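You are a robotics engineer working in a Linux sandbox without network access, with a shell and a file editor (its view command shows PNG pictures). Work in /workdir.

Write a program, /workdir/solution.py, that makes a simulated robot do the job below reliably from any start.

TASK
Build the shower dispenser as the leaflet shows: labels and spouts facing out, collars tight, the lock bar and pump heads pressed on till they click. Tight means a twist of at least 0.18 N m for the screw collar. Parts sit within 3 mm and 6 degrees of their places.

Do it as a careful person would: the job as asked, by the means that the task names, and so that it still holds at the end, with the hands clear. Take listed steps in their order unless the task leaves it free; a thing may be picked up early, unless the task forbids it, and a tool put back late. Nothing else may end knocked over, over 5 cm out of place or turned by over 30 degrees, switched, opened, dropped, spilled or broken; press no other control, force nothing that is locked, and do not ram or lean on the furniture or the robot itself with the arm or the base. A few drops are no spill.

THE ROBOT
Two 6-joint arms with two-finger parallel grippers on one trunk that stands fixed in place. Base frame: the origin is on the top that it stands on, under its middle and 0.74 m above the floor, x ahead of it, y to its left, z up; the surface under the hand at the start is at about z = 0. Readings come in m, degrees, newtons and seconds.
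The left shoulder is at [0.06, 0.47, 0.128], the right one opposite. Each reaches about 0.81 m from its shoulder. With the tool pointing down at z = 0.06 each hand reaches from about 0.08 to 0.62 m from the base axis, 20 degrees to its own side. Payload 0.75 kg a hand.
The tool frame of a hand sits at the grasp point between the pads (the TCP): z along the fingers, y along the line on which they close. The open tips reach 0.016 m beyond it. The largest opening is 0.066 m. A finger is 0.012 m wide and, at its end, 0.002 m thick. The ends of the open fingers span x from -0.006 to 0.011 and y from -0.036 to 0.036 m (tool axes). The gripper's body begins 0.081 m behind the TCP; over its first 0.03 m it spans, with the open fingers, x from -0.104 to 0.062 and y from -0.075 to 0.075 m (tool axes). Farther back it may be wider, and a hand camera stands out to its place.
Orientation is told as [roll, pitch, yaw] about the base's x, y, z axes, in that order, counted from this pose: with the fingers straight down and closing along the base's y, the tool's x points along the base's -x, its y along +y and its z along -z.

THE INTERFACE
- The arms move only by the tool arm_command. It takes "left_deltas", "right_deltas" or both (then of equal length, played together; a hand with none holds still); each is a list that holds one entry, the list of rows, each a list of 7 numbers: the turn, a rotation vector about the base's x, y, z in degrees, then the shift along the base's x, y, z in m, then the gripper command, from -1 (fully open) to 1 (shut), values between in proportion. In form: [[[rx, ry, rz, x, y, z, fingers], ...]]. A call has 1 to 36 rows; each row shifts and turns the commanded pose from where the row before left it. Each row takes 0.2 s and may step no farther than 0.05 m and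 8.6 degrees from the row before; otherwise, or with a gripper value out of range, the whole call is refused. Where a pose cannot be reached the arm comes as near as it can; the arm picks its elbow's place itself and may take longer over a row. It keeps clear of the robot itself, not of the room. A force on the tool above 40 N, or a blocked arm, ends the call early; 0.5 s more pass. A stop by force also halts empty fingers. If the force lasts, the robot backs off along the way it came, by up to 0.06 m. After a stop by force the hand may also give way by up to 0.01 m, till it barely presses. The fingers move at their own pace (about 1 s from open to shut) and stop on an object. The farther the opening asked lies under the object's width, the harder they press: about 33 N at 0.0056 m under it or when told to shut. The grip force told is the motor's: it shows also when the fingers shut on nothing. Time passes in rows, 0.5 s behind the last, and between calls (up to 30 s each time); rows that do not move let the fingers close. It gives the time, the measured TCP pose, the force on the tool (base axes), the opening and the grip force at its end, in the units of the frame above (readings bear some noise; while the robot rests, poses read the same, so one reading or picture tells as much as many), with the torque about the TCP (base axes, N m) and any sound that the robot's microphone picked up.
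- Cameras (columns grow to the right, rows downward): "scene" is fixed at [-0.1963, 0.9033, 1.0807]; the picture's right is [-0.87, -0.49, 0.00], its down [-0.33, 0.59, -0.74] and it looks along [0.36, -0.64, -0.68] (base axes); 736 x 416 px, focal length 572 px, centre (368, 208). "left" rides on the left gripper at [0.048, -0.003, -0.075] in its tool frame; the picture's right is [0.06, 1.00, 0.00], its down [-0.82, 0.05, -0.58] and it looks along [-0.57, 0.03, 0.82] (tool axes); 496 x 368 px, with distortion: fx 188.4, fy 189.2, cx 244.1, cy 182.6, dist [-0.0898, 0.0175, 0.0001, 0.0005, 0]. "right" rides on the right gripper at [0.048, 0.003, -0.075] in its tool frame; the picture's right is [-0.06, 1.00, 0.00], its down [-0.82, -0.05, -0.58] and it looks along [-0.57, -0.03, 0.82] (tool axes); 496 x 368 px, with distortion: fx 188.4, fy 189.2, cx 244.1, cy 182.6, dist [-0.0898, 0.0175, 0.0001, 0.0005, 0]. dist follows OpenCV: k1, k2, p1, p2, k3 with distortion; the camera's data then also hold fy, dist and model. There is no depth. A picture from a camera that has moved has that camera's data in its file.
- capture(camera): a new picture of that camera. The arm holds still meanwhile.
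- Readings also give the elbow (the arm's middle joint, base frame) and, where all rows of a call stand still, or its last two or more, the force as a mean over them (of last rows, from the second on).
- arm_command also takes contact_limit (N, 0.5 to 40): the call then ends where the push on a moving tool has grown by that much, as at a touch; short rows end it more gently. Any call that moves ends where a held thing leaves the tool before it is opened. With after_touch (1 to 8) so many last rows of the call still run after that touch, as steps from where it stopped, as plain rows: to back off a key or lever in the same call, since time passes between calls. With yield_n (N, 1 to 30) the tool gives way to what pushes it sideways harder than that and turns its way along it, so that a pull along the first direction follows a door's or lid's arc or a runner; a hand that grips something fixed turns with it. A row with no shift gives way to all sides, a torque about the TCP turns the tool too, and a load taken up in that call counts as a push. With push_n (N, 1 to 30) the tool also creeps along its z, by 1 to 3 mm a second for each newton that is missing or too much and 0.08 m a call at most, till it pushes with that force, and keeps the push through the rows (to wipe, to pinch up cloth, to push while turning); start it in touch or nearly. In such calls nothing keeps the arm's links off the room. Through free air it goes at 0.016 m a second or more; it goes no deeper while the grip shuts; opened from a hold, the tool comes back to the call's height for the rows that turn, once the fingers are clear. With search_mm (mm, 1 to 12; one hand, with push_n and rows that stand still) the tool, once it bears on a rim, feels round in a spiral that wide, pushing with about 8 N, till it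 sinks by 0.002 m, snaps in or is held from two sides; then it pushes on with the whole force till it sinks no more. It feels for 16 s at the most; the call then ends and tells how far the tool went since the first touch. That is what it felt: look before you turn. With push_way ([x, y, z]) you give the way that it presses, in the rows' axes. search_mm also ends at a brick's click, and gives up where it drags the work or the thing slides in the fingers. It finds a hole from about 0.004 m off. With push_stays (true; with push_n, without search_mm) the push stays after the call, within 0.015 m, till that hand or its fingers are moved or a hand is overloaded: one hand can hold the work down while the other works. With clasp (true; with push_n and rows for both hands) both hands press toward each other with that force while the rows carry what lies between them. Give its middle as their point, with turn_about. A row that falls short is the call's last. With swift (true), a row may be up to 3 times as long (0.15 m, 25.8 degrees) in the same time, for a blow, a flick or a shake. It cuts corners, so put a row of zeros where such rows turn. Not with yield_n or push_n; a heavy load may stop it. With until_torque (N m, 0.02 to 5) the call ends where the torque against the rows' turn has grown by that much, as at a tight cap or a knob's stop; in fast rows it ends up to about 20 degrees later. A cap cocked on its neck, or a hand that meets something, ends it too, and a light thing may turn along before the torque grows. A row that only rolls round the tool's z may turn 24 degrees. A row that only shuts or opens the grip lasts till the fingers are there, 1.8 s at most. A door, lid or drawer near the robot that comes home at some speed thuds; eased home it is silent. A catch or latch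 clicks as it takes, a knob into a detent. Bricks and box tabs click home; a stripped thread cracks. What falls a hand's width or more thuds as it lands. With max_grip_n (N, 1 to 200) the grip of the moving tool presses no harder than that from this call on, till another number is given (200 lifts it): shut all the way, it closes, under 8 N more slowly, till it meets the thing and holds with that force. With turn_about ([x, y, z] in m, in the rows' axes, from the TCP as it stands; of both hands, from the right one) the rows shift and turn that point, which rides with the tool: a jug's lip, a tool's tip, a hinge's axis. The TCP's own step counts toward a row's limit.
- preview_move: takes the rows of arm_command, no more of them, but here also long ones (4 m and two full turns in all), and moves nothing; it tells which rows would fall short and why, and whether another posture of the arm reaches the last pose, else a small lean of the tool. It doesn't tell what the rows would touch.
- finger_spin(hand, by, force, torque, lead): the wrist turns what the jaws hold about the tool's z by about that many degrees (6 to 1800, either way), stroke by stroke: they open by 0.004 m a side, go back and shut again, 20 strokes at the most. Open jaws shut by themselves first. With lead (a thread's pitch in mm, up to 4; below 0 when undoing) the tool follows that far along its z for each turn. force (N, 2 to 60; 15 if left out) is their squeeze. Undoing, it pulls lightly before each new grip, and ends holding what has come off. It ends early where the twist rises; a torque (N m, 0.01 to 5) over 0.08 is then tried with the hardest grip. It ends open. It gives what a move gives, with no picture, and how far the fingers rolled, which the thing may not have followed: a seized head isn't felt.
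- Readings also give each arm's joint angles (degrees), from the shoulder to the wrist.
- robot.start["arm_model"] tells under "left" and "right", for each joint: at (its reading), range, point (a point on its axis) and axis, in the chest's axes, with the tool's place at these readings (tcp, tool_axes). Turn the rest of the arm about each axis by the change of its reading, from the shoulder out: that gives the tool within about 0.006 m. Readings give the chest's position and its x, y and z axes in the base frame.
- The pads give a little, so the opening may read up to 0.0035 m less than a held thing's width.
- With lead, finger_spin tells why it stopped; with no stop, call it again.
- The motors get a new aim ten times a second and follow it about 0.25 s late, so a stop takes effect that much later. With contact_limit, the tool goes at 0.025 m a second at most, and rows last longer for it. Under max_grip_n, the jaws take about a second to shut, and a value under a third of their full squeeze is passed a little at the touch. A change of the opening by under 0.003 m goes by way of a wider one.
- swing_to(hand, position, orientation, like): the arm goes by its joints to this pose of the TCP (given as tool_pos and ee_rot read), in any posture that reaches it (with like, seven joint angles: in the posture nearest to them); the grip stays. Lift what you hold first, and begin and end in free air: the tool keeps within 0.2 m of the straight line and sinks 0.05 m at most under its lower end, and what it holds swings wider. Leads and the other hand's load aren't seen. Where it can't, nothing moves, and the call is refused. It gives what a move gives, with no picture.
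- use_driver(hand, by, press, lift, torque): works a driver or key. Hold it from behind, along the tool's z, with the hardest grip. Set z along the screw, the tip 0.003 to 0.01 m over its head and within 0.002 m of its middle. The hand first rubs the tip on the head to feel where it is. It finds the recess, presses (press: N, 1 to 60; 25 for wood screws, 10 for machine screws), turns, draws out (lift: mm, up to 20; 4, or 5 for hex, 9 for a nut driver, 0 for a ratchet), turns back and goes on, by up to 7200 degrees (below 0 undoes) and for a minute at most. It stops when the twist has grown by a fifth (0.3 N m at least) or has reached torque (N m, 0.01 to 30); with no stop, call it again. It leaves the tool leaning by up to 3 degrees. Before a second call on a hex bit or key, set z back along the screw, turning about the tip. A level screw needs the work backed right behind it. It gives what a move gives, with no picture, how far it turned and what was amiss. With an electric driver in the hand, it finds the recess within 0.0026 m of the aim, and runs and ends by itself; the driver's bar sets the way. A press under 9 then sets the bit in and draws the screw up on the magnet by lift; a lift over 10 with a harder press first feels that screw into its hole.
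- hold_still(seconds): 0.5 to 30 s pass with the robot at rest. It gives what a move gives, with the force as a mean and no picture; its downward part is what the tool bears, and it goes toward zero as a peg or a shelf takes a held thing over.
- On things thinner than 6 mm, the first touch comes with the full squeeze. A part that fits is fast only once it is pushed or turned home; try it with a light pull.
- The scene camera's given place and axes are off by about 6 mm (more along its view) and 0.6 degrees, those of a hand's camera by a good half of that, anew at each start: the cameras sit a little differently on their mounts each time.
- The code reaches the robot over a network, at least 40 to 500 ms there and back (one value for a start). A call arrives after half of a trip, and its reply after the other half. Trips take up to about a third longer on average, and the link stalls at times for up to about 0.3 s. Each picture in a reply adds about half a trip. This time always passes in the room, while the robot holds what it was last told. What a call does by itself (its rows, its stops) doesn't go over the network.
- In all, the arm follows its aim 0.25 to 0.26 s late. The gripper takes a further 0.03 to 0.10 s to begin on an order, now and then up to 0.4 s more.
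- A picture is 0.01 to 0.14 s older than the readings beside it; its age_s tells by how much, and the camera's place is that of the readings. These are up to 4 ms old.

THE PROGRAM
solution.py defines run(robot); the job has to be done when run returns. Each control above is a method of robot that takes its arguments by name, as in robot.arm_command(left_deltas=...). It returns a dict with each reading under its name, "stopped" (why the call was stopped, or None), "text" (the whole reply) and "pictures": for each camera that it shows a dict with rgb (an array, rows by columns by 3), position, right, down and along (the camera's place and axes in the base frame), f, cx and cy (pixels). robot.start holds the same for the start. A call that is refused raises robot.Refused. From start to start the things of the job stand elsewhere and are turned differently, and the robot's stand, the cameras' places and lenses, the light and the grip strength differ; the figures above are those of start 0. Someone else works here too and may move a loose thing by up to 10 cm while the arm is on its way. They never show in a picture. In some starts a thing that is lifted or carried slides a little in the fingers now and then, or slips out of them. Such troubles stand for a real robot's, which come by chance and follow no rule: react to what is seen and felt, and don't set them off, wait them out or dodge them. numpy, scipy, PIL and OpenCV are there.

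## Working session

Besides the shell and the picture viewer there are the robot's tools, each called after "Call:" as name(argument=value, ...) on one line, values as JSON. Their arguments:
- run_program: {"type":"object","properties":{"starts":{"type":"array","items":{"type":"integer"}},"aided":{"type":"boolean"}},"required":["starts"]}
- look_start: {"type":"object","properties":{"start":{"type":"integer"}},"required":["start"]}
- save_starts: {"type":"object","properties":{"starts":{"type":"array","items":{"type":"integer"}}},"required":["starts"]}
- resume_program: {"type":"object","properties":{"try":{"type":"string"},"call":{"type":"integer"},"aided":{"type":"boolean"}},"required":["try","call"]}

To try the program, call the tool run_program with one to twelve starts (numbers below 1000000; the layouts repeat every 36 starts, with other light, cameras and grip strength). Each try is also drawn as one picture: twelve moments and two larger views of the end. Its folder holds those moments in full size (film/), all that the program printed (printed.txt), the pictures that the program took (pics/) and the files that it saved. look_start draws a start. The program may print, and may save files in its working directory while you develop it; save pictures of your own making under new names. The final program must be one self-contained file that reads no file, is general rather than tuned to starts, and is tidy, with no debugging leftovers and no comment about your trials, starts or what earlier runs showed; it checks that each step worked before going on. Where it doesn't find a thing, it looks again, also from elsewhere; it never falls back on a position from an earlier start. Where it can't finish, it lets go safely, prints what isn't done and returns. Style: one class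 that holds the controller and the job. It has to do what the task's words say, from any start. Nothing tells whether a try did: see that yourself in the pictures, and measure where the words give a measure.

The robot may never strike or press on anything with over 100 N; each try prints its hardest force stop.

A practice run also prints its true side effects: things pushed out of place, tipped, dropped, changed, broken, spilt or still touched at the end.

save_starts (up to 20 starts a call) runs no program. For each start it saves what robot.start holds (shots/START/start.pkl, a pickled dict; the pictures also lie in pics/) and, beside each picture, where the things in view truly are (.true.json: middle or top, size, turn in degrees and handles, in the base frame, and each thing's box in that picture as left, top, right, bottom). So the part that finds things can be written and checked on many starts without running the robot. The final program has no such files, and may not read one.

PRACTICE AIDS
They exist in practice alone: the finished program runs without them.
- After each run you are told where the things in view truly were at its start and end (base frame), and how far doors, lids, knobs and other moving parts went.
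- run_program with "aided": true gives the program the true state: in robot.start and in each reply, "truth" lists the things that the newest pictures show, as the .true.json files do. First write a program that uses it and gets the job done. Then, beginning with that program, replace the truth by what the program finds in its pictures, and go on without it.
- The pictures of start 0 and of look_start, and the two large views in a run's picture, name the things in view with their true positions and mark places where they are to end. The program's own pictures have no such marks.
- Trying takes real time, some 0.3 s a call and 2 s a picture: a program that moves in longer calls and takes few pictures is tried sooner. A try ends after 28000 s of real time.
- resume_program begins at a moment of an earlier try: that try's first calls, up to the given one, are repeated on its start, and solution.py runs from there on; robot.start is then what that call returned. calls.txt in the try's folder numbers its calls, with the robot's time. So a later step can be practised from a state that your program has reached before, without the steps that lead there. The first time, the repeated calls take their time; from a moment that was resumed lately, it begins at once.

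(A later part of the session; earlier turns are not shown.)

```bash
cd /workdir && cat src/f_plan.py src/m_ctl.py
```

```text
# ---------------------------------------------------------------- planning
# The arm and what it holds are modelled as balls: centre and radius.

OPEN = 0.066
PINCH = np.array([0.003, 0, 0.008])
HOVER = 0.04
BODY_BALLS = np.array([(0, y, -0.096, 0.022) for y in (-0.06, -0.03, 0, 0.03, 0.06)] + [
    (0.05, 0, -0.087, 0.019), (0.028, 0, -0.1, 0.018), (-0.045, 0, -0.136, 0.032),
    (-0.084, -0.009, -0.122, 0.036), (-0.084, 0.009, -0.122, 0.036), (0, 0, -0.125, 0.042), (0, 0, -0.16, 0.046), (0, 0, -0.2, 0.05)])
FIXTURES = [Record(kind="fixture", pose=np.eye(4), shape=shape([], solids)) for solids in (
    [block(2, 2, -1, 0)], [block(0.1, 2, 0, 1, x=0.82)], *([block(2, 0.1, 0, 1, y=y)] for y in (-0.89, 0.89)),
    [cylinder(0.05, 0, 0.06), cylinder(0.035, 0, 1)],
    *([cylinder(0.122, 0, 0.076, *at[:2]), cylinder(0.065, 0, 0.17, *at[:2]), block(0.08, 0.045, 0, 0.06, at[0] - 0.08, at[1])]
      for at in SHOULDER.values()))]


def pinches(point, width, yaws=range(0, 360, 10), risk=0.0):
    """Grasps at a point of a part, from these sides and at each lean. risk: their cost at a seat, for each lean."""
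    tools = tool_at(point, np.array(yaws)[None] * DEG, LEANS[:, None]) @ frame(-PINCH)
    grasps = np.recarray(tools.shape[:2], [("tool", float, (4, 4)), ("width", float), ("opening", float), ("risk", float)])
    grasps.tool, grasps.width, grasps.opening, grasps.risk = tools, width, min(width + 0.018, OPEN), np.reshape(risk, (-1, 1))
    return grasps


def part(grasps, rise, balls, gates, play, spins=False, clicks=False):
    """How a part is handled: by these sets of grasps, and lifted by rise out of its seat.

    gates: the narrow places on its way down into the seat, each with the heights at which it begins
    and ends, the points of the part that must pass it, and how near they must come.
    play: held up higher than this over its seat, it hangs on a rim. spins: it fits its seat from any
    of its sides. clicks: it is pressed on.
    """
    return Record(grasps=np.concatenate([one.ravel() for one in grasps]).view(np.recarray), sides=grasps[0].shape[1] if spins else 1,
                  rise=rise, balls=np.array(balls, float), gates=gates, play=play, clicks=clicks)


LEANS = np.array([0, 10, 20, 30, 40, 50, 60, -10, -20, -30]) * DEG
SEEN_END_ON = LEANS < 0
FOOT, PIN_HOLES = np.zeros(3), lattice([0], [-POST_Y, POST_Y], [0])
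BOTTLE_PART = part([pinches(0.1345 * UP, 0.0256, range(0, 360, 15), 6 * SEEN_END_ON + 0.4 * (LEANS == 0))], 0.052,
                   [(0, 0, z, 0.032) for z in (0.026, 0.05, 0.075, 0.1)], [(0.045, 0.028, FOOT, 0.0009), (0.007, 0, FOOT, 0.004)], 0.006)
PARTS = {**dict.fromkeys(COLOURS, BOTTLE_PART),
         "pump": part([pinches(0.0145 * UP, 0.0138, range(0, 360, 15), 5 * SEEN_END_ON)], 0.137,
                      [(0, 0, -0.003, 0.014)] + [(0, 0, z, 0.008) for z in np.linspace(-0.12, -0.02, 8)],
                      [(0.133, 0.098, TUBE_END * UP, 0.0015), (0.04, 0, FOOT, 0.001)], 0.006, spins=True),
         "collar": part([pinches(0.0115 * UP, 0.0344)], 0.054, [(x, y, 0.009, 0.012) for x, y, _ in circle(0, 0.008, 4)],
                        [(0.051, 0.026, FOOT, 0.0012), (0.02, 0, FOOT, 0.0005)], 0.003, spins=True),
         "bar": part([pinches(height * UP, 0.054, (90, 270), risk) for height, risk in ((-0.002, 0), (0.001, 1.5), (0.0085, 12))], 0.068,
                     [(x, y, 0.003, 0.011) for x, y, _ in lattice([-0.018, 0.018], np.linspace(-0.123, 0.123, 13), [0])],
                     [(0.028, 0, PIN_HOLES, 0.0008)], 0.007, spins=True, clicks=True),
         "head": part([pinches(0.013 * UP, 0.0252, np.add.outer([0, 180], [-24, -12, 0, 12, 24]).ravel()),
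                       pinches(0.013 * UP, 0.0252, (-38, 38, 142, 218), 1.0),
                       pinches((-0.0123, 0, 0.014), 0.0497, (80, 90, 100, 260, 270, 280), np.inf)], HOVER,
                      [(0, 0, 0.011, 0.014), (-0.02, 0, 0.018, 0.006), (-0.032, 0, 0.018, 0.006)],
                      [(0.018, 0, FOOT, 0.0005)], 0.009, clicks=True)}
HOPS = np.array([(1.3, 0), (-1.3, 0), (0.5, 1.2), (0.5, -1.2), (-0.7, -1.1), (-0.7, 1.1), (0, 0), (2.6, 0), (-2.6, 0),
                 (1.9, 1.6), (1.9, -1.6), (-1.9, -1.6), (-1.9, 1.6), (0, 2.4), (0, -2.4)]) / 1000 @ np.eye(2, 3)


def hand_balls(opening):
    z = np.array([15.5, 12.5, 9, 4, -2, -10, -20, -32, -46, -62, -76]) / 1000
    inner, outer = np.interp(z, [-0.045, -0.005], [0.005, 0]), np.interp(z, [-0.042, 0.017], [0.024, 0.0018])
    radius = (outer - inner) / 2
    back = np.interp(z, [-0.076, -0.052, 0.0154], [-0.018, -0.0237, -0.002]) + 0.7 * radius
    front = np.interp(z, [-0.076, -0.042, 0.0174], [0.021, 0.024, 0.009]) - 0.7 * radius
    return np.vstack([np.c_[x, side * (opening / 2 + inner + radius), z, radius]
                      for x in (back, front) for side in (-1, 1)] + [BODY_BALLS])


def clearance(arm, joints, balls, things, far=0.03):
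    """For each set of joint angles, the least gap (up to far) between the arm and some things, or its hand and itself."""
    elbow, wrist, tool = arm_chain(arm.hand, joints + arm.offsets)
    links = [elbow + (end - elbow) * share for end, shares in ((wrist, (0, 0.2, 0.4, 0.6, 0.8)), (SHOULDER[arm.hand], (0.2, 0.4)))
             for share in shares]
    centres = carry(tool, balls[:, :3])
    upper, offsets = (elbow - SHOULDER[arm.hand])[:, None], centres - SHOULDER[arm.hand]
    offsets -= upper * np.clip((offsets * upper).sum(2, keepdims=True) / UPPER_ARM ** 2, 0, 1)
    own_gap = (np.linalg.norm(offsets, axis=2) - balls[:, 3]).min(1) - 0.04
    points = carry(arm.foot, np.concatenate([centres, np.stack(links, 1)], 1).reshape(-1, 3))
    radii = np.tile(np.r_[balls[:, 3], [0.045] * len(links)], len(joints))
    gaps = np.full(len(points), far)
    for thing in things:
        corners = carry(thing.pose, np.vstack(thing.shape.hulls))
        low, high, near = corners.min(0) - far, corners.max(0) + far, np.flatnonzero(points[:, 2] - radii < corners[:, 2].max() + far)
        near = near[((points[near] + radii[near, None] > low) & (points[near] - radii[near, None] < high)).all(1)]
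        if len(near):
            gaps[near] = np.minimum(gaps[near], distance_to(gather([thing]), points[near]) - radii[near])
    return np.minimum(gaps.reshape(len(joints), len(balls) + len(links)).min(1), own_gap)


def column_costs(arm, tools, opening, rise, things):
    """How awkward it is to come straight down from rise to each tool pose; infinite where it can't be."""
    heights = np.r_[0, 0.012, np.linspace(0.026, rise, int(rise / 0.025) + 1)]
    joints = motor_joints(arm, frame(tools[:, None, :3, 3] + heights[:, None] * UP, tools[:, None, :3, :3]))
    margin = joint_margin(joints).min(1)
    usable = (margin > 3 * DEG) & (np.ptp(joints, axis=1).max(1) < 70 * DEG)
    costs = np.full(len(tools), np.inf)
    if usable.any():
        gaps = clearance(arm, joints[usable].reshape(-1, 6), hand_balls(opening), things).reshape(usable.sum(), -1)
        room = gaps[:, 1:].min(1)
        costs[usable] = np.where((gaps[:, 0] > -0.0012) & (room > 0.0015), 3 * ramp(room, 0.007, 0.0015), np.inf)
    lean = np.arccos(np.clip(-tools[:, 2, 2], -1, 1))
    return costs + (lean / (30 * DEG)) ** 2 + ramp(margin, 15 * DEG, 3 * DEG) + 0.2 * (joints[:, 0, 5] / np.pi) ** 2


def pair_grasps(handling, taking, leaving):
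    """The cheapest cost of taking a part and leaving it, and the grasp at each end."""
    taking, leaving = taking.reshape(-1, handling.sides), leaving.reshape(-1, handling.sides)
    total = taking.min(1) + leaving.min(1)
    best, grasps = total.argmin(), handling.grasps.reshape(taking.shape)
    return total[best], grasps[best, taking[best].argmin()], grasps[best, leaving[best].argmin()]


def plan_path(arm, goal, balls, things, high, random):
    """The corners of a free path through joint space, or None. high: it keeps above the bottles where it can."""
    ends = np.array([arm.joints, goal])
    poses = true_tool(arm, ends)
    end_room = clearance(arm, ends, balls, things)

    def free(joints, room):
        away = np.linalg.norm(true_tool(arm, joints)[:, None, :3, 3] - poses[:, :3, 3], axis=2)
        away += 0.03 * np.abs(joints[:, None] - ends).max(2)
        return clearance(arm, joints, balls, things) >= np.minimum((end_room - 0.003 + 5.5 * room * away).min(1), room)

    for count, room in ((150, 0.022), (300, 0.015), (500, 0.008)):
        share = np.clip(random.uniform(-0.6, 1.6, (4 * count, 1)), 0, 1)
        middle = true_tool(arm, ends[0] + share * (ends[1] - ends[0]))
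        shifts = random.normal(0, 0.06, (4 * count, 3)) * (1, 1, 0) + random.uniform(0, 0.3, (4 * count, 1)) * UP
        shifts += random.uniform(0, 0.4, (4 * count, 1)) ** 2 * 2 * (SHOULDER[arm.hand] - middle[:, :3, 3]) * (1, 1, 0)
        lifts = [raised(pose, height) for pose in poses for height in (0.02, 0.05, 0.09, 0.13, 0.17, 0.21)]
        nodes = motor_joints(arm, np.concatenate([lifts, shifted(middle, shifts)]))
        nodes[len(lifts)::6] = random.normal(ends[random.integers(2, size=len(nodes))], 9 * DEG)[len(lifts)::6]
        nodes = nodes[joint_margin(nodes) > 3 * DEG]
        nodes = np.vstack([ends, nodes[free(nodes, room)][:count]])
        tools = true_tool(arm, nodes)
        low = high * ramp((carry(tools, balls[:, :3])[..., 2] - balls[:, 3]).min(1), 0.17, 0.12)
        offsets = tools[:, None, :3, 3] - tools[:, :3, 3]
        costs = (np.linalg.norm(offsets, axis=2) + 0.05 * np.linalg.norm(nodes[:, None] - nodes, axis=2) + 0.04
                 + 3 * np.maximum(low[:, None], low) * np.linalg.norm(offsets[..., :2], axis=2))
        passed = set()
        for _ in range(300):
            before, route = dijkstra(costs, indices=1, return_predecessors=True)[1], [0]
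            while before[route[-1]] >= 0:
                route.append(before[route[-1]])
            if len(route) == 1:
                break
            for a, b in zip(route, route[1:]):
                if (a, b) not in passed and not free(spaced(arm.hand, nodes[[a, b]], 0.008, 3 * DEG), room).all():
                    costs[a, b] = costs[b, a] = 0
                    break
                passed.add((a, b))
            else:
                return nodes[route]
    return None


def choose_look(arm, lens, points, normals, things, balls, distance, random):
    """Joint angles from which the camera shows most of some points well, and how well (0 to 1).

    lens is any picture of that camera; normals, where not zero, tell which way each point faces.
    """
    count = 3000
    aim = points[random.integers(len(points), size=count)]
    yaw, lean = random.uniform(-np.pi, np.pi, count), random.uniform(-15, 45, count) * DEG
    tools = tool_at(np.zeros((count, 3)), yaw, lean)
    cameras = tools @ arm.mount
    sight = unit(np.c_[random.uniform(-0.3, 0.3, count), random.uniform(-0.6, -0.1, count), np.ones(count)])
    eyes = aim - (cameras[:, :3, :3] @ sight[..., None])[..., 0] * distance * random.uniform(0.8, 1.7, (count, 1))
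    tools[:, :3, 3] = eyes - cameras[:, :3, 3]
    joints = motor_joints(arm, tools)
    usable = np.flatnonzero((joint_margin(joints) > 6 * DEG) & (tools[:, 2, 3] > 0.2))[:250]
    if len(usable):
        usable = usable[clearance(arm, joints[usable], balls, things) > 0.025]
    blockers, best = gather(things), (None, 0)
    for k in usable:
        pixels = project(lens, carry(lens.pose @ inverse(tools[k] @ arm.mount), points))
        rays = eyes[k] - points
        span = np.linalg.norm(rays, axis=1)
        worth = (1 - read_map(lens.mask, pixels)) * np.minimum(distance / span, 1)
        worth *= np.where(normals.any(1), ramp((rays * normals).sum(1) / span, 0.15, 0.55), 1)
        penalty = 1 - 0.03 * np.abs(joints[k] - arm.joints).max()
        if worth.mean() * penalty > best[1]:
            best = max(best, (joints[k], (worth * ~hidden_by(blockers, eyes[k], points)).mean() * penalty), key=lambda pair: pair[1])
    return best


# ------------------------------------------------------ controller and job

PARKED = {hand: joints_for(hand, tool_at((0.3, 0.5 * side, 0.27), -90 * DEG * side)) for hand, side in SIDE.items()}
SURVEY = [(0.3, 0.5, 0.235, -90, 0), (0.3, 0.34, 0.235, -90, 0), (0.28, 0.18, 0.235, -90, 0), (0.27, 0.03, 0.235, -90, 0),
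          (0.25, -0.04, 0.235, -85, 22), (0.2, 0.05, 0.27, -150, -15), (0.3, 0.1, 0.235, -170, 0), (0.2, 0.3, 0.235, -170, 0),
          (0.17, 0.22, 0.235, -20, 0), (0.27, 0.05, 0.235, 0, 0), (0.33, 0.1, 0.27, 0, 25), (0.42, 0.2, 0.235, 0, 10),
          (0.42, 0.45, 0.235, 0, 10), (0.22, 0.62, 0.25, 140, 0)]
INVENTORY = {"leaflet": 1, "rack": 1, "pump": 3, "orange": 1, "green": 1, "white": 1, "bar": 1, "rest": 1, "collar": 3, "head": 3}
BAYS = {"orange": BAY_PITCH, "white": 0.0, "green": -BAY_PITCH}
RELAY_COST = 3.0
TOUCH, TIGHT = 5.5, 0.26
COLLAR_GRIP, COLLAR_OPENING, STROKE_END = 0.0145, 0.048, 125 * DEG


class Setback(Exception):
    """A step did not work as planned."""


class DispenserBuilder:
    """Drives the two arms and builds the dispenser."""

    def __init__(self, robot):
        self.robot = robot
        self.arms = {hand: Record(hand=hand, offsets=np.zeros(6), mount=CAMERA_MOUNT[hand], foot=np.eye(4), table=None,
                                  lead=np.zeros(6), asked=OPEN, held=None) for hand in SIDE}
        self.things, self.views, self.sounds, self.built, self.last_seen = [], [], [], {}, {}
        self.random, self.restless = np.random.default_rng(0), 0.0
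        self.note(robot.start)

    # -- readings

    def note(self, reading):
        """Takes in a reply's readings. Gives why the call was stopped, if it was."""
        self.reading = reading
        for hand, arm in self.arms.items():
            axes = Rotation.from_euler("xyz", reading[hand + "_ee_rot"], degrees=True).as_matrix() @ TOOL_DOWN
            arm.joints = joints_for(hand, frame(reading[hand + "_tool_pos"], axes))
            arm.opening, arm.force = reading[hand + "_opening"], np.array(reading[hand + "_force"])
            arm.twist = abs(reading[hand + "_torque"][2])
        self.sounds += [str(reading["heard"])] if reading.get("heard") else []
        return reading.get("stopped")

    def heard(self, sound):
        return any(sound in one for one in self.sounds)

    def tool(self, arm):
        return true_tool(arm, arm.joints)

    def picture(self, arm):
        shot = self.robot.capture(camera=arm.hand)["pictures"][arm.hand]
        left, _, right = np.linalg.svd(np.c_[shot["right"], shot["down"], shot["along"]])
        told = frame(shot["position"], left @ right) @ inverse(CAMERA_MOUNT[arm.hand])
        view = Record(hand=arm.hand, image=np.array(shot["rgb"], np.uint8), joints=joints_for(arm.hand, told),
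                      opening=arm.opening, dist=np.array(shot["dist"]), focal=np.array([shot["f"], shot["fy"]]),
                      centre=np.array([shot["cx"], shot["cy"]]))
        settle_view(view, arm)
        if arm.table is not None:
            view.colours = colour_maps(view.image, arm.table)
        return view

    # -- motion

    def anchor(self, arm, joints=None):
        """Aims an arm by an absolute command (by default where it is), so that its aim is known."""
        if joints is None:
            joints = arm.joints + np.mean(joint_slack(arm.hand, arm.joints), 0)
        pose = tool_pose(arm.hand, joints)
        angles = Rotation.from_matrix(pose[:3, :3] @ TOOL_DOWN).as_euler("xyz", degrees=True)
        try:
            self.note(self.robot.swing_to(hand=arm.hand, position=pose[:3, 3].tolist(), orientation=angles.tolist(),
                                          like=np.insert(joints / DEG * MIRROR[arm.hand], 2, 0).tolist()))
            arm.lead = joints - arm.joints
        except self.robot.Refused:
            arm.lead = np.clip(arm.lead, *joint_slack(arm.hand, arm.joints))

    def follow(self, arm, path, **options):
        """Runs the joints through a path, a row for each entry, leading them by their slack."""
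        path = np.vstack([arm.joints, path])
        low, high = joint_slack(arm.hand, path)
        leads = [arm.lead]
        for step, below, above in zip(np.diff(path, axis=0), low[1:], high[1:]):
            leads.append(np.where(step > 0.03 * DEG, above, np.where(step < -0.03 * DEG, below, np.clip(leads[-1], below, above))))
        return self.aim(arm, np.vstack([path[0] + leads[1], path[1:] + leads[1:]]), **options)

    def aim(self, arm, aims, **options):
        """Sends the joints' aim through some values, a row for each, and keeps track of its lead."""
        aims = np.vstack([arm.joints + arm.lead, aims])
        poses = tool_pose(arm.hand, np.vstack([aims[0]] + [spaced(arm.hand, pair, 0.047, 8.3 * DEG)[1:] for pair in zip(aims, aims[1:])]))
        stopped = self.send(arm, [step_between(a, b) for a, b in zip(poses, poses[1:])] + [np.zeros(6)], **options)
        if not stopped:
            arm.lead = aims[-1] - arm.joints
        return stopped

    def send(self, arm, steps, **options):
        """Sends steps of the commanded pose, with the fingers at the opening last asked for."""
        rows = [[*(step[:3] / DEG).tolist(), *step[3:].tolist(), float(np.clip(1 - 2 * arm.asked / OPEN, -1, 1))]
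                for step in steps]
        for first in range(0, len(rows), 36):
            stopped = self.note(self.robot.arm_command(**{arm.hand + "_deltas": [rows[first:first + 36]]}, **options))
            if stopped:
                arm.lead = np.zeros(6)
            if arm.held is not None and "left the tool" in (stopped or ""):
                self.note(self.robot.hold_still(seconds=1))
            if arm.held is not None and arm.opening < 0.003:
                thing, arm.held = arm.held, None
                thing.pose = self.tool(arm) @ arm.hold
                self.lose(thing, f"the {thing.kind} slipped out of the fingers")
            if stopped:
                return stopped
        return None

    def glide(self, arm, pose, pace=0.012, **options):
        """Moves the tool straight to a pose, or as far as it reaches, so many metres in each row."""
        start = self.tool(arm)
        step = step_between(start, pose)
        rows = int(np.ceil(max(np.linalg.norm(step[3:]) / pace, np.linalg.norm(step[:3]) / (5 * DEG), 1)))
        path = motor_joints(arm, np.array([nudged(start, step * (k + 1) / rows) for k in range(rows)]))
        path = path[:np.cumprod(joint_margin(path) > min(joint_margin(arm.joints), 0) - 2 * DEG).sum()]
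        return self.follow(arm, path, **options) if len(path) else None

    def correct(self, arm, pose, point=PINCH):
        """Takes one careful step toward a pose, judged at a point of the tool."""
        point = np.reshape(point, (-1, 3)).mean(0)
        now = self.tool(arm) @ frame(point)
        error = step_between(now, pose @ frame(point))
        sinking = abs(error[5]) > 0.0018
        weights = 1 / np.array([DEG, DEG, DEG, 0.0002, 0.0002, 0.0003 if sinking else 0.001])
        damping = 1 / (np.array([1, 3, 3, 1.5, 3, 3] if sinking else [1, 0.25, 0.3, 1.5, 1, 3]) * DEG)
        slope = weights[:, None] * np.array([step_between(now, true_tool(arm, arm.joints + 1e-5 * one) @ frame(point)) / 1e-5
                                             for one in np.eye(6)]).T
        change = np.linalg.solve(slope.T @ slope + np.diag(damping ** 2), slope.T @ (error * weights * [0.7, 0.7, 0.7, 0.7, 0.7, 1]))
        low, high = joint_slack(arm.hand, arm.joints)
        slack = np.where(change > 0, np.maximum(high - arm.lead, 0), np.minimum(low - arm.lead, 0))
        change += slack * (0.5 * ramp(np.abs(change), 0.03 * DEG, 0.1 * DEG) + 0.4 * ramp(np.abs(change), 0.2 * DEG, 0.6 * DEG))
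        return self.aim(arm, arm.joints + arm.lead + np.outer([0.5, 1], change))

    def miss(self, arm, pose, point=PINCH):
        """How far a point of the tool is from where a pose would put it: sideways, and above it."""
        error = np.reshape(carry(self.tool(arm), point) - carry(pose, point), (-1, 3))
        return np.linalg.norm(error[:, :2], axis=1).max(), error[:, 2].mean()

    def settle(self, arm, pose, point=PINCH, within=0.0006, tries=6):
        for _ in range(tries):
            aside, above = self.miss(arm, pose, point)
            if aside < within and abs(above) < 0.002:
                return
            self.correct(arm, pose, point)

    def lower(self, arm, pose, point=PINCH, stride=0.004):
        """Steers down to a pose in short strides till it is there, touches or clicks. Gives the height left."""
        stalls, sounds, unloaded = 0, len(self.sounds), np.inf
        while stalls < 2 and len(self.sounds) == sounds:
            above, unloaded = self.miss(arm, pose, point)[1], min(unloaded, max(arm.force[2], 0))
            if above < 0.0008 or self.correct(arm, raised(pose, max(above - stride, min(above - 0.002, 0))), point):
                break
            sunk = above - self.miss(arm, pose, point)[1]
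            stalls = stalls + 1 if sunk < 0.0006 else 0
            if sunk < stride / 2 and arm.force[2] > unloaded + TOUCH:
                break
        return self.miss(arm, pose, point)[1]

    def press(self, arm, force):
        """Pushes straight down with a force."""
        self.send(arm, np.zeros((10, 6)), push_n=force, push_way=[0, 0, -1])
        arm.lead = np.zeros(6)

    def roll(self, arm, angle, pace, sink=0.0, **options):
        """Rolls the tool by so much in each row while it sinks. Gives why it was stopped, if it was."""
        shares = np.linspace(0, 1, int(np.ceil(abs(angle) / pace)) + 1)[1:, None]
        path = motor_joints(arm, shifted(self.tool(arm), -sink * shares * UP))
        path[:, 5:] += angle * shares
        return self.follow(arm, path, **options)

    def shut_fingers(self, arm, force=200):
        arm.asked = 0
        self.send(arm, [np.zeros(6)], max_grip_n=force)

    def open_fingers(self, arm, opening):
        """Opens the fingers; the robot may shift the arm's aim as it lets go, so that is set anew."""
        arm.asked = opening
        self.send(arm, [np.zeros(6)], max_grip_n=200)
        self.anchor(arm)

    def rise(self, arm, height):
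        self.glide(arm, raised(self.tool(arm), height))

    def obstacles(self, but=None):
        return FIXTURES + [thing for thing in self.things if thing is not but]

    def balls(self, arm):
        """The hand, with what it holds."""
        if arm.held is None:
            return hand_balls(max(arm.opening, arm.asked))
        balls = PARTS[arm.held.kind].balls
        return np.vstack([hand_balls(arm.opening), np.c_[carry(arm.hold, balls[:, :3]), balls[:, 3]]])

    def sweep(self, arm, corners, pace=0.036):
        """Goes from corner to corner through joint space."""
        for corner in corners:
            if self.follow(arm, spaced(arm.hand, [arm.joints, corner], pace, pace / 0.036 * 7 * DEG)[1:]):
                raise Setback(f"the {arm.hand} arm was stopped on its way")
            if np.abs(arm.lead - np.clip(arm.lead, *joint_slack(arm.hand, arm.joints))).max() > 2.5 * DEG:
                self.anchor(arm)

    def travel(self, arm, joints, high=True):
        """Goes round all known things to some joint angles; the other arm makes room first."""
        for other in self.arms.values():
            if other is not arm and np.abs(other.joints - PARKED[other.hand]).max() > 10 * DEG:
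                self.travel_alone(other, PARKED[other.hand])
        self.travel_alone(arm, joints, high)

    def travel_alone(self, arm, joints, high=True):
        corners = plan_path(arm, joints, self.balls(arm), self.obstacles(arm.held), high, self.random)
        if corners is None:
            raise Setback(f"the {arm.hand} arm finds no free way")
        self.sweep(arm, corners[1:], 0.036 if arm.held is None else 0.026)
```

```bash
cd /workdir && cat src/n_see.py; cat dev/ll.py dev/hl.py dev/z.py dev/lib.py | cut -c1-220
```

```text
    # -- seeing

    def survey(self):
        """Looks over the table with both hands, calibrates the arms and finds the things."""
        self.views, shift = [], self.random.uniform(-0.03, 0.03, 3) * (1, 1, 0) * min(self.restless, 1)
        for arm in self.arms.values():
            self.anchor(arm, PARKED[arm.hand])
        for arm in self.arms.values():
            side, views = SIDE[arm.hand], []
            for x, y, z, yaw, lean in SURVEY:
                self.sweep(arm, [joints_for(arm.hand, tool_at(shift + (x, y * side, z), yaw * side * DEG, lean * DEG))])
                views.append(self.picture(arm))
            self.sweep(arm, [PARKED[arm.hand]])
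            arm.table = np.median([table_colour(view.image) for view in views], 0)
            arm.fingers = sight_fingers(views[:7]) or sight_fingers(views)
            if arm.fingers is None:
                raise Setback(f"the {arm.hand} camera does not show its fingers")
            arm.mount, arm.lens = inverse(arm.fingers.seen), views[0]
            for view in views:
                view.colours = colour_maps(view.image, arm.table)
                settle_view(view, arm)
            self.views += views
        self.cradle = calibrate_on_cradle(self.arms, self.views)[0]
        if self.cradle is None:
            raise Setback("the cradle was not found")
        self.add(self.cradle)
        for kind in INVENTORY:
            self.collect(kind)

    def add(self, thing, seat=None):
        thing.seat, thing.faced, thing.turned = seat, False, 0.0
        self.things.append(thing)

    def lose(self, thing, why):
        """Forgets where a thing is, and the pictures that show where it was."""
        self.things = [other for other in self.things if other is not thing]
        self.built = {place: other for place, other in self.built.items() if other is not thing}
        self.last_seen[thing.kind], self.views = thing.pose, []
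        raise Setback(why)

    def every(self, *kinds):
        return [thing for thing in self.things if thing.kind in kinds]

    def loose(self, kind):
        return [thing for thing in self.every(kind) if all(thing is not other for other in self.built.values())]

    def collect(self, kind):
        """Adds what the pictures show of the things of a kind that are still missing."""
        for pose, seat in self.free_seats(kind) if len(self.every(kind)) < INVENTORY[kind] else []:
            thing = fit_thing(kind, pose, self.views, self.things, seat)
            if convincing(thing) and thing.match > 0.65 and apart(thing.pose, pose) < 0.005:
                self.add(thing, seat)
        if kind != "pump" and len(self.every(kind)) < INVENTORY[kind]:
            for thing in find(kind, self.views, self.things, INVENTORY[kind] - len(self.every(kind))):
                self.add(thing)

    def seek(self, kind):
        """Looks for a missing thing: round the place where it was last, then all over the table."""
        points = lattice(np.arange(*TABLE[:2], 0.02), np.arange(*TABLE[2:], 0.02), [0.012])
        points = np.vstack([points] + [carry(pose, SHAPES[kind].edges[::3, :3]) for pose, _ in self.free_seats(kind)])
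        points = points[distance_to(gather(self.obstacles()), points) > 0.004]
        odds, known = np.full(len(points), 0.004), len(self.every(kind))
        if kind in self.last_seen:
            odds += np.exp(-np.linalg.norm(points[:, :2] - self.last_seen[kind][:2, 3], axis=1) / 0.05)
        for view in self.views:
            odds *= 1 - 0.8 * coverage(view, points, self.obstacles())
        for _ in range(16):
            self.collect(kind)
            if len(self.every(kind)) > known:
                self.last_seen.pop(kind, None)
                return
            view = self.look_at(self.random.choice(points, 80, p=odds / odds.sum()))
            odds *= 1 - 0.8 * coverage(view, points, self.obstacles())
        raise Setback(f"the {kind} was not found")

    def locate(self, kind):
        if not self.every(kind):
            self.seek(kind)

    def look(self, arm):
        """Takes a picture and keeps it among the recent ones."""
        view = self.picture(arm)
        if arm.held is None:
            self.views = self.views[-34:] + [view]
        return view

    def look_at(self, points, normals=(0, 0, 0), distance=0.2):
        """Pictures some points from the best place that a free hand can reach."""
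        normals = np.broadcast_to(normals, points.shape)
        options = [(arm, *choose_look(arm, arm.lens, points, normals, self.obstacles(), hand_balls(OPEN), distance, self.random))
                   for arm in self.arms.values() if arm.held is None]
        arm, joints, worth = max(options, key=lambda option: option[2])
        if worth == 0:
            raise Setback("no hand can look there")
        arm.asked = OPEN
        self.travel(arm, joints)
        return self.look(arm)

    def face(self, bottle):
        """Finds a bottle's label, by further looks if need be, and turns its frame to suit."""
        for _ in range(4):
            scores = label_scores(bottle, self.views, self.things)
            marks, faces = label_marks(bottle)
            if label_face(scores) is not None:
                bottle.pose, bottle.faced = faces[label_face(scores)], True
                return
            unsure = np.flatnonzero(~(scores < 0.35)) if not (scores < 0.35).all() else range(4)
            self.look_at(np.vstack([np.vstack(marks[k])[::9] for k in unsure]),
                         np.vstack([np.tile(-faces[k, :3, 0], (len(np.vstack(marks[k])[::9]), 1)) for k in unsure]))
        self.lose(bottle, f"the {bottle.kind} bottle's label was not found")

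    def sight(self, thing, view, held=None):
        """Where one picture puts a thing, going from the thing that it sits on."""
        others = [other for other in self.things if other is not thing]
        pose, slack = thing.pose, on_table(0.004, 5 * DEG, 0.3 * DEG, 0.0008)
        if thing.kind in ("cradle", "rack"):
            slack = on_table(0.002, 0.4 * DEG, 0.3 * DEG, 0.0015)
        elif thing.seat is not None:
            under = self.sight(thing.seat, view)
            if under.match > 0.5 and under.seen > 15:
                pose = under.pose @ inverse(thing.seat.pose) @ pose
            slack = (on_table(0.0015, 3 * DEG, 2 * DEG, 0.003) if thing.kind == "collar"
                     else on_table(0.002, 6 * DEG, 0.7 * DEG, 0.0006))
        elif thing.kind == "bar":
            slack = on_table(0.004, 3 * DEG, 2 * DEG, 0.002)
        return fit_pose(Record(shape=thing.shape, pose=pose), [view], slack, others, (9, 6, 4, 3, 2, 1.5, 1.5))

    def confirm(self, thing, fast=False):
        """Updates a thing's pose from the hand over it, or from elsewhere. Unless it is fast, it is lost if unseen."""
        fit = self.sight(thing, self.look(min(self.arms.values(), key=lambda arm: apart(self.tool(arm), thing.pose))))
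        if fit.match < GOOD_MATCH or fit.seen < 12:
            fit = self.sight(thing, self.look_at(carry(thing.pose, thing.shape.edges[:, :3]), distance=0.15))
        if fit.match >= GOOD_MATCH:
            thing.pose = fit.pose
        elif not fast:
            self.lose(thing, f"the {thing.kind} is not where it was put")

    def sight_held(self, arm, view):
        """Finds how a thing is held from the hand's camera: as before, unless a slide fits clearly better."""
        thing, pinch = arm.held, view.tool @ frame(PINCH)
        lever = np.kron(np.eye(2), pinch[:3, :3])
        lever[3:, :3] = np.cross(pinch[:3, :3].T, (view.tool @ arm.hold)[:3, 3] - pinch[:3, 3]).T

        def fit_from(slide, slack):
            pose = raised(pinch @ frame(axes=turn(1, slide[0]) @ turn(2, slide[1])) @ frame(-PINCH) @ arm.hold, -slide[2])
            return fit_pose(Record(shape=thing.shape, pose=pose), [view], lever * np.square(slack) @ lever.T,
                            reaches=(7, 5, 3.5, 2.5, 2, 1.5, 1.5))

        def merit(fit):
            swing = np.linalg.norm(step_between(view.tool @ arm.hold, fit.pose)[:3])
            return fit.proof - 3 * swing / np.ptp(thing.shape.edges[:, :3], axis=0).max()

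        best = fit_from(np.zeros(3), FIRM_HOLD)
        for enough, slides in SLIDES:
            if best.match < enough:
                slid = max((fit_from(slide, LOOSE_HOLD) for slide in slides), key=merit)
                best = slid if merit(slid) > merit(best) + 4 else best
        if best.match > 0.5:
            arm.hold = inverse(view.tool) @ best.pose
        thing.pose = view.tool @ arm.hold
        return best

    def check_hold(self, arm):
        """Looks at the held thing. Gives the picture, and whether it shows the thing sitting much as it was taken."""
        view = self.look(arm)
        fit = self.sight_held(arm, view)
        if fit.match <= 0.5:
            self.rise(arm, 0.015)
            view = self.look(arm)
            fit = self.sight_held(arm, view)
        return view, fit.match > 0.5 and lean_of(inverse(arm.taken) @ arm.hold) < 14 * DEG
"height left and force at the last lower of each insert: python3 dev/ll.py 023"
import sys,glob,re
o={}
for d in sorted(glob.glob(f'/workdir/runs/{sys.argv[1]}_start*')):
    kind=last=None
    for l in open(d+'/log.txt'):
        w=l.split()
        if w[1]=='held': kind=w[2] if w[2] in('collar','head','pump','bar') else 'bottle';
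        m=re.match(r'\d+ lower \(.*?\) \((\S+) (\S+)\) \[(.*)\]',l)
        if m and kind: last='%.1f/%.0f'%(float(m[2])-1,float(m[3].split()[2]))
        if last and (w[1] in('press','sight/confirm') or 'sight/approach' in w[1]): o.setdefault(kind,[]).append(last+{'p':'P','s':''}[w[1][0]]+('R' if 'appr' in w[1] else ''));last=None
        if w[1]=='sight/confirm': kind=None
for k,v in o.items(): print(k,' '.join(sorted(v,key=lambda x:float(x.split('/')[0]))))
"large changes of the hold: python3 dev/hl.py 023"
import sys,glob,re,numpy as np
n={};
for d in sorted(glob.glob(f'/workdir/runs/{sys.argv[1]}_start*')):
    for l in open(d+'/log.txt'):
        m=re.match(r'(\d+) held (\w+) (m\S+) \[(.*?)\] \[(.*?)\] (.*)',l)
        if not m: continue
        r,s=(np.array(m[k].split(),float) for k in (4,5));n.setdefault(m[2],[]).append(float(m[3][1:5]))
        if np.linalg.norm(r[:2])>float(sys.argv[2]) or (np.linalg.norm(s)>3 and m[2] in('collar','head','pump')): print(d.split('start')[1],m[1],m[2],m[3],r,s,m[6].split('] ')[-1])
print({k:(len(v),np.quantile(v,[.1,.5]).round(2).tolist()) for k,v in n.items()})
"python3 dev/z.py r s RUN n n ... : zoomed crops round the first fit"
from sh import *
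r,s=int(sys.argv[1]),float(sys.argv[2]);ims=[];lab=[];k=0;bare=False
for a in sys.argv[3:]:
    if '_' in a: run=a;continue
    if a in 'ABC': k='ABC'.index(a);continue
    if a=='bare': bare=not bare;continue
    v=loadview(run,a);t=v.fits[min(k,len(v.fits)-1)];z={'pump':.025,'head':.01,'collar':.01,'bar':0}.get(t.kind,.12)
    u=np.clip(project(v,carry(t.pose,np.array([0,0,z]))),r,(496-r,368-r)).astype(int)
    ims.append(draw(v,[] if bare else v.fits,s,(u[0]-r,u[1]-r,u[0]+r,u[1]+r),.7,others=v.fits+[x for x in v.things if not x.held and all(apart(x.pose,f.pose)>.01 or x.kind!=f.kind for f in v.fits)]));lab.append(a)
mont(ims,min(4,len(ims)),'/workdir/v/a.png',lab)
import os;os.environ["OMP_NUM_THREADS"]=os.environ["OPENBLAS_NUM_THREADS"]="1"
import sys,pickle,glob,time,json
sys.path.insert(0,'/workdir/dev')
open('/workdir/v/all.py','w').write(SRC:=''.join(open(f).read() for f in sorted(glob.glob(os.environ.get('SRC','/workdir/src')+'/[a-z]_*.py'))));exec(compile(SRC,'/workdir/v/all.py','exec'),globals())
from mont import mont
np.set_printoptions(suppress=True,linewidth=220,precision=2)
def mkview(pic,hand,opening,table=None):
    u,_,v=np.linalg.svd(np.c_[pic['right'],pic['down'],pic['along']]);C=frame(pic['position'],u@v)
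    w=Record(hand=hand,image=pic['rgb'],pose=C,tool=C@inverse(CAMERA_MOUNT[hand]),opening=opening,dist=np.array(pic['dist']),focal=np.array([pic['f'],pic['fy']]),centre=np.array([pic['cx'],pic['cy']]))
    w.joints=joints_for(hand,w.tool);w.mask=finger_mask(w)
    if table is not None: w.colours=colour_maps(w.image,table)
    return w
def draw(v,things,s=2,box=None,gamma=.8,mask=False,others=None):
    x0,y0,x1,y1=box or (0,0,496,368)
    im=(255*(v.image[...,::-1]/255.)**gamma)
    if mask: im[v.mask>0]=im[v.mask>0]*.7+(0,60,0)
    im=cv2.resize(im[y0:y1,x0:x1].astype(np.uint8),None,fx=s,fy=s,interpolation=cv2.INTER_CUBIC)
    S=gather(things if others is None else others)
    for t in things:
        P=edge_points(t.shape.edges,t.pose,v.pose[:3,3])[0];P=P[~hidden_by(S,v.pose[:3,3],P)]
        for u in project(v,P):
            if abs(u).max()<2000: cv2.circle(im,tuple((((u-(x0,y0)+.5)*s-.5)*16).astype(int)),14,(0,0,255),-1,16,4)
    return im
def state(path):
    B=DispenserBuilder.__new__(DispenserBuilder);n,d=pickle.load(open(path,'rb'));vars(B).update(d);B.log=lambda *a:None
    for v in B.views: v.colours=colour_maps(v.image,B.arms[v.hand].table)
    for t in B.things: t.shape=SHAPES.get(t.kind,CRADLE)
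    return B
```

```bash
cd /workdir && grep -n "" runs/028_start20/log.txt | awk -F: '$2+0>=670 && $2+0<=705' | cut -d: -f2- | cut -c1-200; echo; grep -E "add (bar|rest)" runs/028_start20/log.txt | cut -c1-200
```

```text
670 sight/grip_collar collar m0.88/56 [0.2 0.6 5.8] [-0.4  0.4 -0.2] T [0.3, -0.068, 0.146] y160 t0 z0.137 137.8
677 shut 32.9 33.1
678   # arm_command {'stopped': 'stopped in row 10 (right hand): the torque grew by the amount asked'}
678 roll 42 8 [ 0.1 -0.3  0.2] [ 0.2 -0.1 -1.5] tq 0.03 lead 0.0
679   # arm_command {'stopped': 'stopped in row 5 (right hand): the torque grew by the amount asked'}
679 roll 24 1 [-0.  -0.1 -0.1] [0.3 0.8 0.3] tq 0.04 lead 0.0
683 sight/confirm collar m0.91/56 [ 0.5  0.5 -0. ] [ 0.4  0.2 -1. ] T [0.3, -0.068, 0.146] y151 t0 z0.137 136.7
683 MOVE bar left 2.7 l-20 y270 z-2.0 l-20 y90 z-2.0  t 1146
688 sight/reach_for bar m0.93/96 [-0.  -0.1 -0. ] [0.1 0.2 0.3] T [0.234, 0.422, 0.017] y-91 t0 z0.014 14.3
690 sight/reach_for bar m0.86/90 [-0.3 -0.2 -0. ] [ 0.2  0.  -0.6] T [0.234, 0.422, 0.017] y-91 t0 z0.014 13.7
692 lower (2.0 11.7) (3.1 10.7) [-11.4  -0.4  33.3]
692 SETBACK the fingers were held up over the bar 1161.6
695 MOVE bar left 3.1 l-20 y270 z-2.0 l-20 y90 z-2.0  t 1166
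697 sight/reach_for bar m0.95/96 [0.3 0.  0. ] [-0.   0.2  0.8] T [0.234, 0.422, 0.017] y-91 t0 z0.014 14.4
699 sight/reach_for bar m0.86/90 [-0.2 -0.1 -0. ] [-0.3 -0.2 -1. ] T [0.234, 0.422, 0.017] y-91 t0 z0.014 13.5
701 lower (1.8 12.4) (2.0 10.7) [-9.6 -2.4 27.1]
701 SETBACK the fingers were held up over the bar 1171.9
704 MOVE bar left 3.8 l-20 y270 z-2.0 l-20 y90 z-2.0  t 1176

60 add bar [233.7 424.7  14. ] 0 0 m0.92/727 T [0.234, 0.422, 0.017] y-91 t0 z0.014
```

```bash
cd /workdir/dev && python3 z.py 180 2 028_start20 688 690 && grep -E "add " ../runs/028_start20/log.txt | cut -c1-120; grep -n -i -B1 -A6 "rest\b\|REST" ../src/b_shape.py | head -60; cat ../src/e_find.py
```

```text
60 add cradle [301.1   2.5   0. ] 0 0 m1.00/0 
60 add leaflet [658.4 -32.7   0.4] 3 0 m0.97/238 
60 add rack [ 397.1 -287.5    0.4] 0 0 m0.79/308 
60 add pump [ 397.4 -347.4  136.7] 0 0 m0.82/495 T [0.395, -0.35, 0.094] y-90 t0 z0.011
60 add pump [ 397.1 -287.4  136.7] 0 0 m0.82/460 T [0.395, -0.29, 0.094] y-90 t0 z0.011
60 add pump [ 397.  -227.3  136.7] 0 0 m0.75/477 T [0.395, -0.23, 0.094] y-90 t0 z0.011
60 add orange [353.2 288.8   0.6] -14 0 m0.80/394 T [0.353, 0.286, 0.071] y76 t0 z0.0
60 add green [389.  371.5   0.7] 36 0 m0.73/302 T [0.389, 0.368, 0.071] y-55 t0 z0.0
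60 add white [443.  248.    0.5] 12 0 m0.84/409 T [0.442, 0.245, 0.071] y-168 t0 z0.0
60 add bar [233.7 424.7  14. ] 0 0 m0.92/727 T [0.234, 0.422, 0.017] y-91 t0 z0.014
60 add collar [405.5  83.8  -0.3] 0 0 m0.97/526 T [0.404, 0.081, 0.009] y8 t0 z0.0
60 add collar [ 170.4 -342.2    0.2] 0 0 m0.98/447 T [0.168, -0.344, 0.009] y162 t0 z0.0
60 add collar [ 493.5 -204.1    0.1] 0 0 m0.96/409 T [0.491, -0.207, 0.009] y-118 t0 z0.0
60 add head [403.8 -27.2  -0.2] -141 0 m0.94/521 T [0.412, -0.022, 0.011] y129 t0 z0.0
60 add head [ 80.7 -31.5  -0.2] 130 0 m0.80/492 T [0.087, -0.043, 0.011] y41 t0 z0.0
60 add head [ 562.3 -357.4   -0. ] 131 0 m0.96/157 T [0.568, -0.37, 0.011] y40 t0 z0.0
98-RACK_TOP, RACK_PITCH, TUBE_END, PUMP_TOP = 0.136, 0.06, -0.125, 0.04
99:COLLAR_RADIUS, COLLAR_TOP, HEAD_TOP, BAR_THICKNESS, REST_TOP = 0.017, 0.0184, 0.022, 0.006, 0.014
100-THREAD_START, THREAD_LENGTH, THREAD_PITCH, HEAD_SEAT = -0.005, 0.006, 0.003, 0.027
101-
102-
103-def bottle_shape(colour):
104-    """Origin: the middle of its foot. The label is on its -x face."""
105-    inner = BOTTLE_HALF - 0.005
--
180-
181:def rest_shape():
182:    """The low wooden trestle on the table."""
183:    edges = [rectangle(0.0055, 0.09, 0.01, 0, 10)] + [rectangle(0.035, 0.004, REST_TOP, 6, 1, 0, y) for y in (-0.098, 0.098)]
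184:    solids = [block(0.0055, 0.1, 0, 0.01)] + [block(0.035, 0.004, 0, REST_TOP, y=y) for y in (-0.098, 0.098)]
185-    probes = [(lattice([0], np.linspace(-0.09, 0.09, 7), [0.008]), "wood", 1),
186-              (lattice([-0.028, -0.015, 0.015, 0.028], [-0.098, 0.098], [0.01]), "wood", 1),
187-              (lattice([-0.022, 0.022], [-0.12, -0.07, 0, 0.07, 0.12], [0.008]), "not wood", 1)]
188-    return shape(edges, solids, probes, [(circle(0.008, 0, 1), "wood", 1)], np.pi, 45, 0.004, 300)
189-
190-
--
232-def distance_to(solids, points):
233:    """Signed distance from each point to the nearest solid."""
234-    local = carry(solids.into, points)
235-    over = np.abs(local) - solids.half
236-    radial = np.hypot(local[..., 0], local[..., 1]) - solids.half[..., 0]
237-    over[..., 0] = np.where(solids.round, radial, over[..., 0])
238-    over[..., 1] = np.where(solids.round, -1, over[..., 1])
239-    outside = np.maximum(over, 0)


# ----------------------------------------------------------------- finding

COLOURS = {"orange": "orange", "white": "pale", "green": "green"}
SHAPES = {"leaflet": leaflet_shape(), "rack": rack_shape(), "pump": pump_shape(), "rest": rest_shape(),
          **{name: bottle_shape(colour) for name, colour in COLOURS.items()},
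          "bar": bar_shape(), "collar": collar_shape(), "head": head_shape(), "capped": pump_shape(True)}
TABLE = (-0.06, 0.66, -0.74, 0.74)
AREAS = {"leaflet": (0.45, 0.8, -0.5, 0.5)}
GOOD_MATCH = 0.55
FIRM_HOLD = [0.7 * DEG, 1 * DEG, 1.5 * DEG, 0.001, 0.0006, 0.001]
LOOSE_HOLD = [1 * DEG, 4 * DEG, 2 * DEG, 0.003, 0.0007, 0.003]
# While less than a share of a held thing's edges fits, try it swung, twisted and sunk by so much.
SLIDES = [(0.9, lattice([0], [0], [-0.003, 0.003, 0.006, 0.009])), (0.8, lattice(np.arange(-24, 25, 4) * DEG, [0], [0, 0.004, 0.008])),
          (GOOD_MATCH, lattice(np.arange(-50, 51, 5) * DEG, np.array([-8, 0, 8]) * DEG, [-0.004, 0, 0.005]))]
LABEL_WARMTH = {"orange": -0.45, "white": 0.11, "green": 0.3}


def on_table(shift, yaw=12 * DEG, lean=0.05 * DEG, height=0.0005):
    """Slack for a thing that stands on something level."""
    return np.array([lean, lean, yaw, shift, shift, height])


def facing(views, pose, limit=0.5, most=8):
    """The pictures that show a place from nearest."""
    def distance(view):
        return np.linalg.norm(view.pose[:3, 3] - pose[:3, 3]) + 0.1 * read_map(view.mask, project(view, pose[:3, 3]))
    return sorted((view for view in views if distance(view) < limit
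                   and (np.abs(project(view, pose[:3, 3]) - view.centre) < view.centre + 60).all()), key=distance)[:most]


def trial_poses(kind, pose, seated):
    """Where to begin fitting a thing that a search put at this pose, or that may sit, well or badly, in a seat there."""
    if seated:
        return [raised(pose, height) for height in (0, -0.005, 0.005, 0.01, 0.015)]
    if kind == "bar":
        return [pose @ frame(z * UP, turn(1, roll * DEG)) for z, roll in ((0, 0), (0.013, 0), (0.007, 15), (0.007, -15))]
    step, twist = SHAPES[kind].cell, 0.6 * SHAPES[kind].period / SHAPES[kind].yaws
    return [nudged(pose, np.array([0, 0, yaw * twist, x * step, y * step, 0])) for yaw, x, y in (
        (0, 0, 0), (0, 1, 0), (0, -1, 0), (0, 0, 1), (0, 0, -1), (1, 0.6, 0.6), (-1, -0.6, 0.6), (1, -0.6, -0.6), (-1, 0.6, -0.6))]


def fit_thing(kind, pose, views, known, seat=None):
    """The best fit of a thing's edges near a pose."""
    seated = seat is not None and seat.kind != "rack"
    slack = on_table(0.008, 6 * DEG, 6 * DEG, 0.006) if kind == "bar" else on_table(2 * SHAPES[kind].cell)
    slack = on_table(0.003, 12 * DEG, 4 * DEG, 0.003) if seated else slack
    views, best = facing(views, pose, 0.65 if kind == "leaflet" else 0.5), None
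    for start in trial_poses(kind, pose, seated):
        fit = fit_pose(Record(shape=SHAPES[kind], pose=start), views, slack, known, (7, 5, 3.5, 2.5, 2, 1.5))
        if best is None or fit.match > best.match:
            best = fit
        if best.match > 0.75:
            break
    return Record(kind=kind, shape=SHAPES[kind], **vars(best))


def convincing(thing):
    return thing.match > GOOD_MATCH and thing.seen > 0.4 * len(thing.shape.edges)


def coverage(view, points, things):
    """How well (0 to 1) a picture shows each point."""
    eye = view.pose[:3, 3]
    return (ramp(np.linalg.norm(points - eye, axis=1), 0.5, 0.3) * (1 - read_map(view.mask, project(view, points)))
            * ~hidden_by(gather(things), eye, points))


def find(kind, views, known, wanted):
    """Up to so many things of a kind that the pictures show, other than the known things."""
    masks, found = [cover_mask(view, known) for view in views], []
    for guess in search(SHAPES[kind], views, masks, AREAS.get(kind, TABLE), wanted + 3):
        if len(found) < wanted and guess.score > 0.25 and all(apart(guess.pose, one.pose) > 0.024 for one in found):
            thing = fit_thing(kind, guess.pose, views, known)
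            if convincing(thing) and all(apart(thing.pose, one.pose) > 0.02 for one in found):
                found.append(thing)
    return found


def label_marks(bottle):
    """For each face of a bottle, points on its label, below it and above it."""
    across = np.linspace(-0.013, 0.013, 7)
    faces = bottle.pose @ upright((0, 0, 0), np.arange(4) * np.pi / 2)
    return [[carry(face, lattice([-0.0255], across, heights))
             for heights in (np.linspace(0.066, 0.104, 8), [0.045, 0.052], [0.115, 0.118])] for face in faces], faces


def label_scores(bottle, views, known):
    """For each face of a bottle, how like a label it looks (0 to 1), or NaN where no picture tells."""
    blockers, scores = gather(known), np.full(4, np.nan)
    for k, (marks, face) in enumerate(zip(*label_marks(bottle))):
        points, values = np.vstack(marks), []
        for view in views:
            sight = view.pose[:3, 3] - marks[0].mean(0)
            size = -sight @ face[:3, 0] / (sight @ sight)
            if (size > 0.6 and read_map(view.mask, project(view, points)).mean() < 0.1
                    and hidden_by(blockers, view.pose[:3, 3], points).mean() < 0.1):
                on, below, above = (float(np.median(read_map(view.colours["warmth"], project(view, one)))) for one in marks)
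                values.append((ramp((on - (below + above) / 2) / LABEL_WARMTH[bottle.kind], 0, 1), size ** 2))
        if values:
            scores[k] = np.average([value for value, _ in values], weights=[weight for _, weight in values])
    return scores


def label_face(scores):
    """The face that bears the label, if the scores settle it."""
    if (scores > 0.65).sum() == 1 and (scores > 0.5).sum() == 1:
        return int(np.nanargmax(scores))
    if (scores < 0.35).sum() == 3 and not (scores < 0.35).all():
        return int(np.argmin(scores < 0.35))
    return None
```

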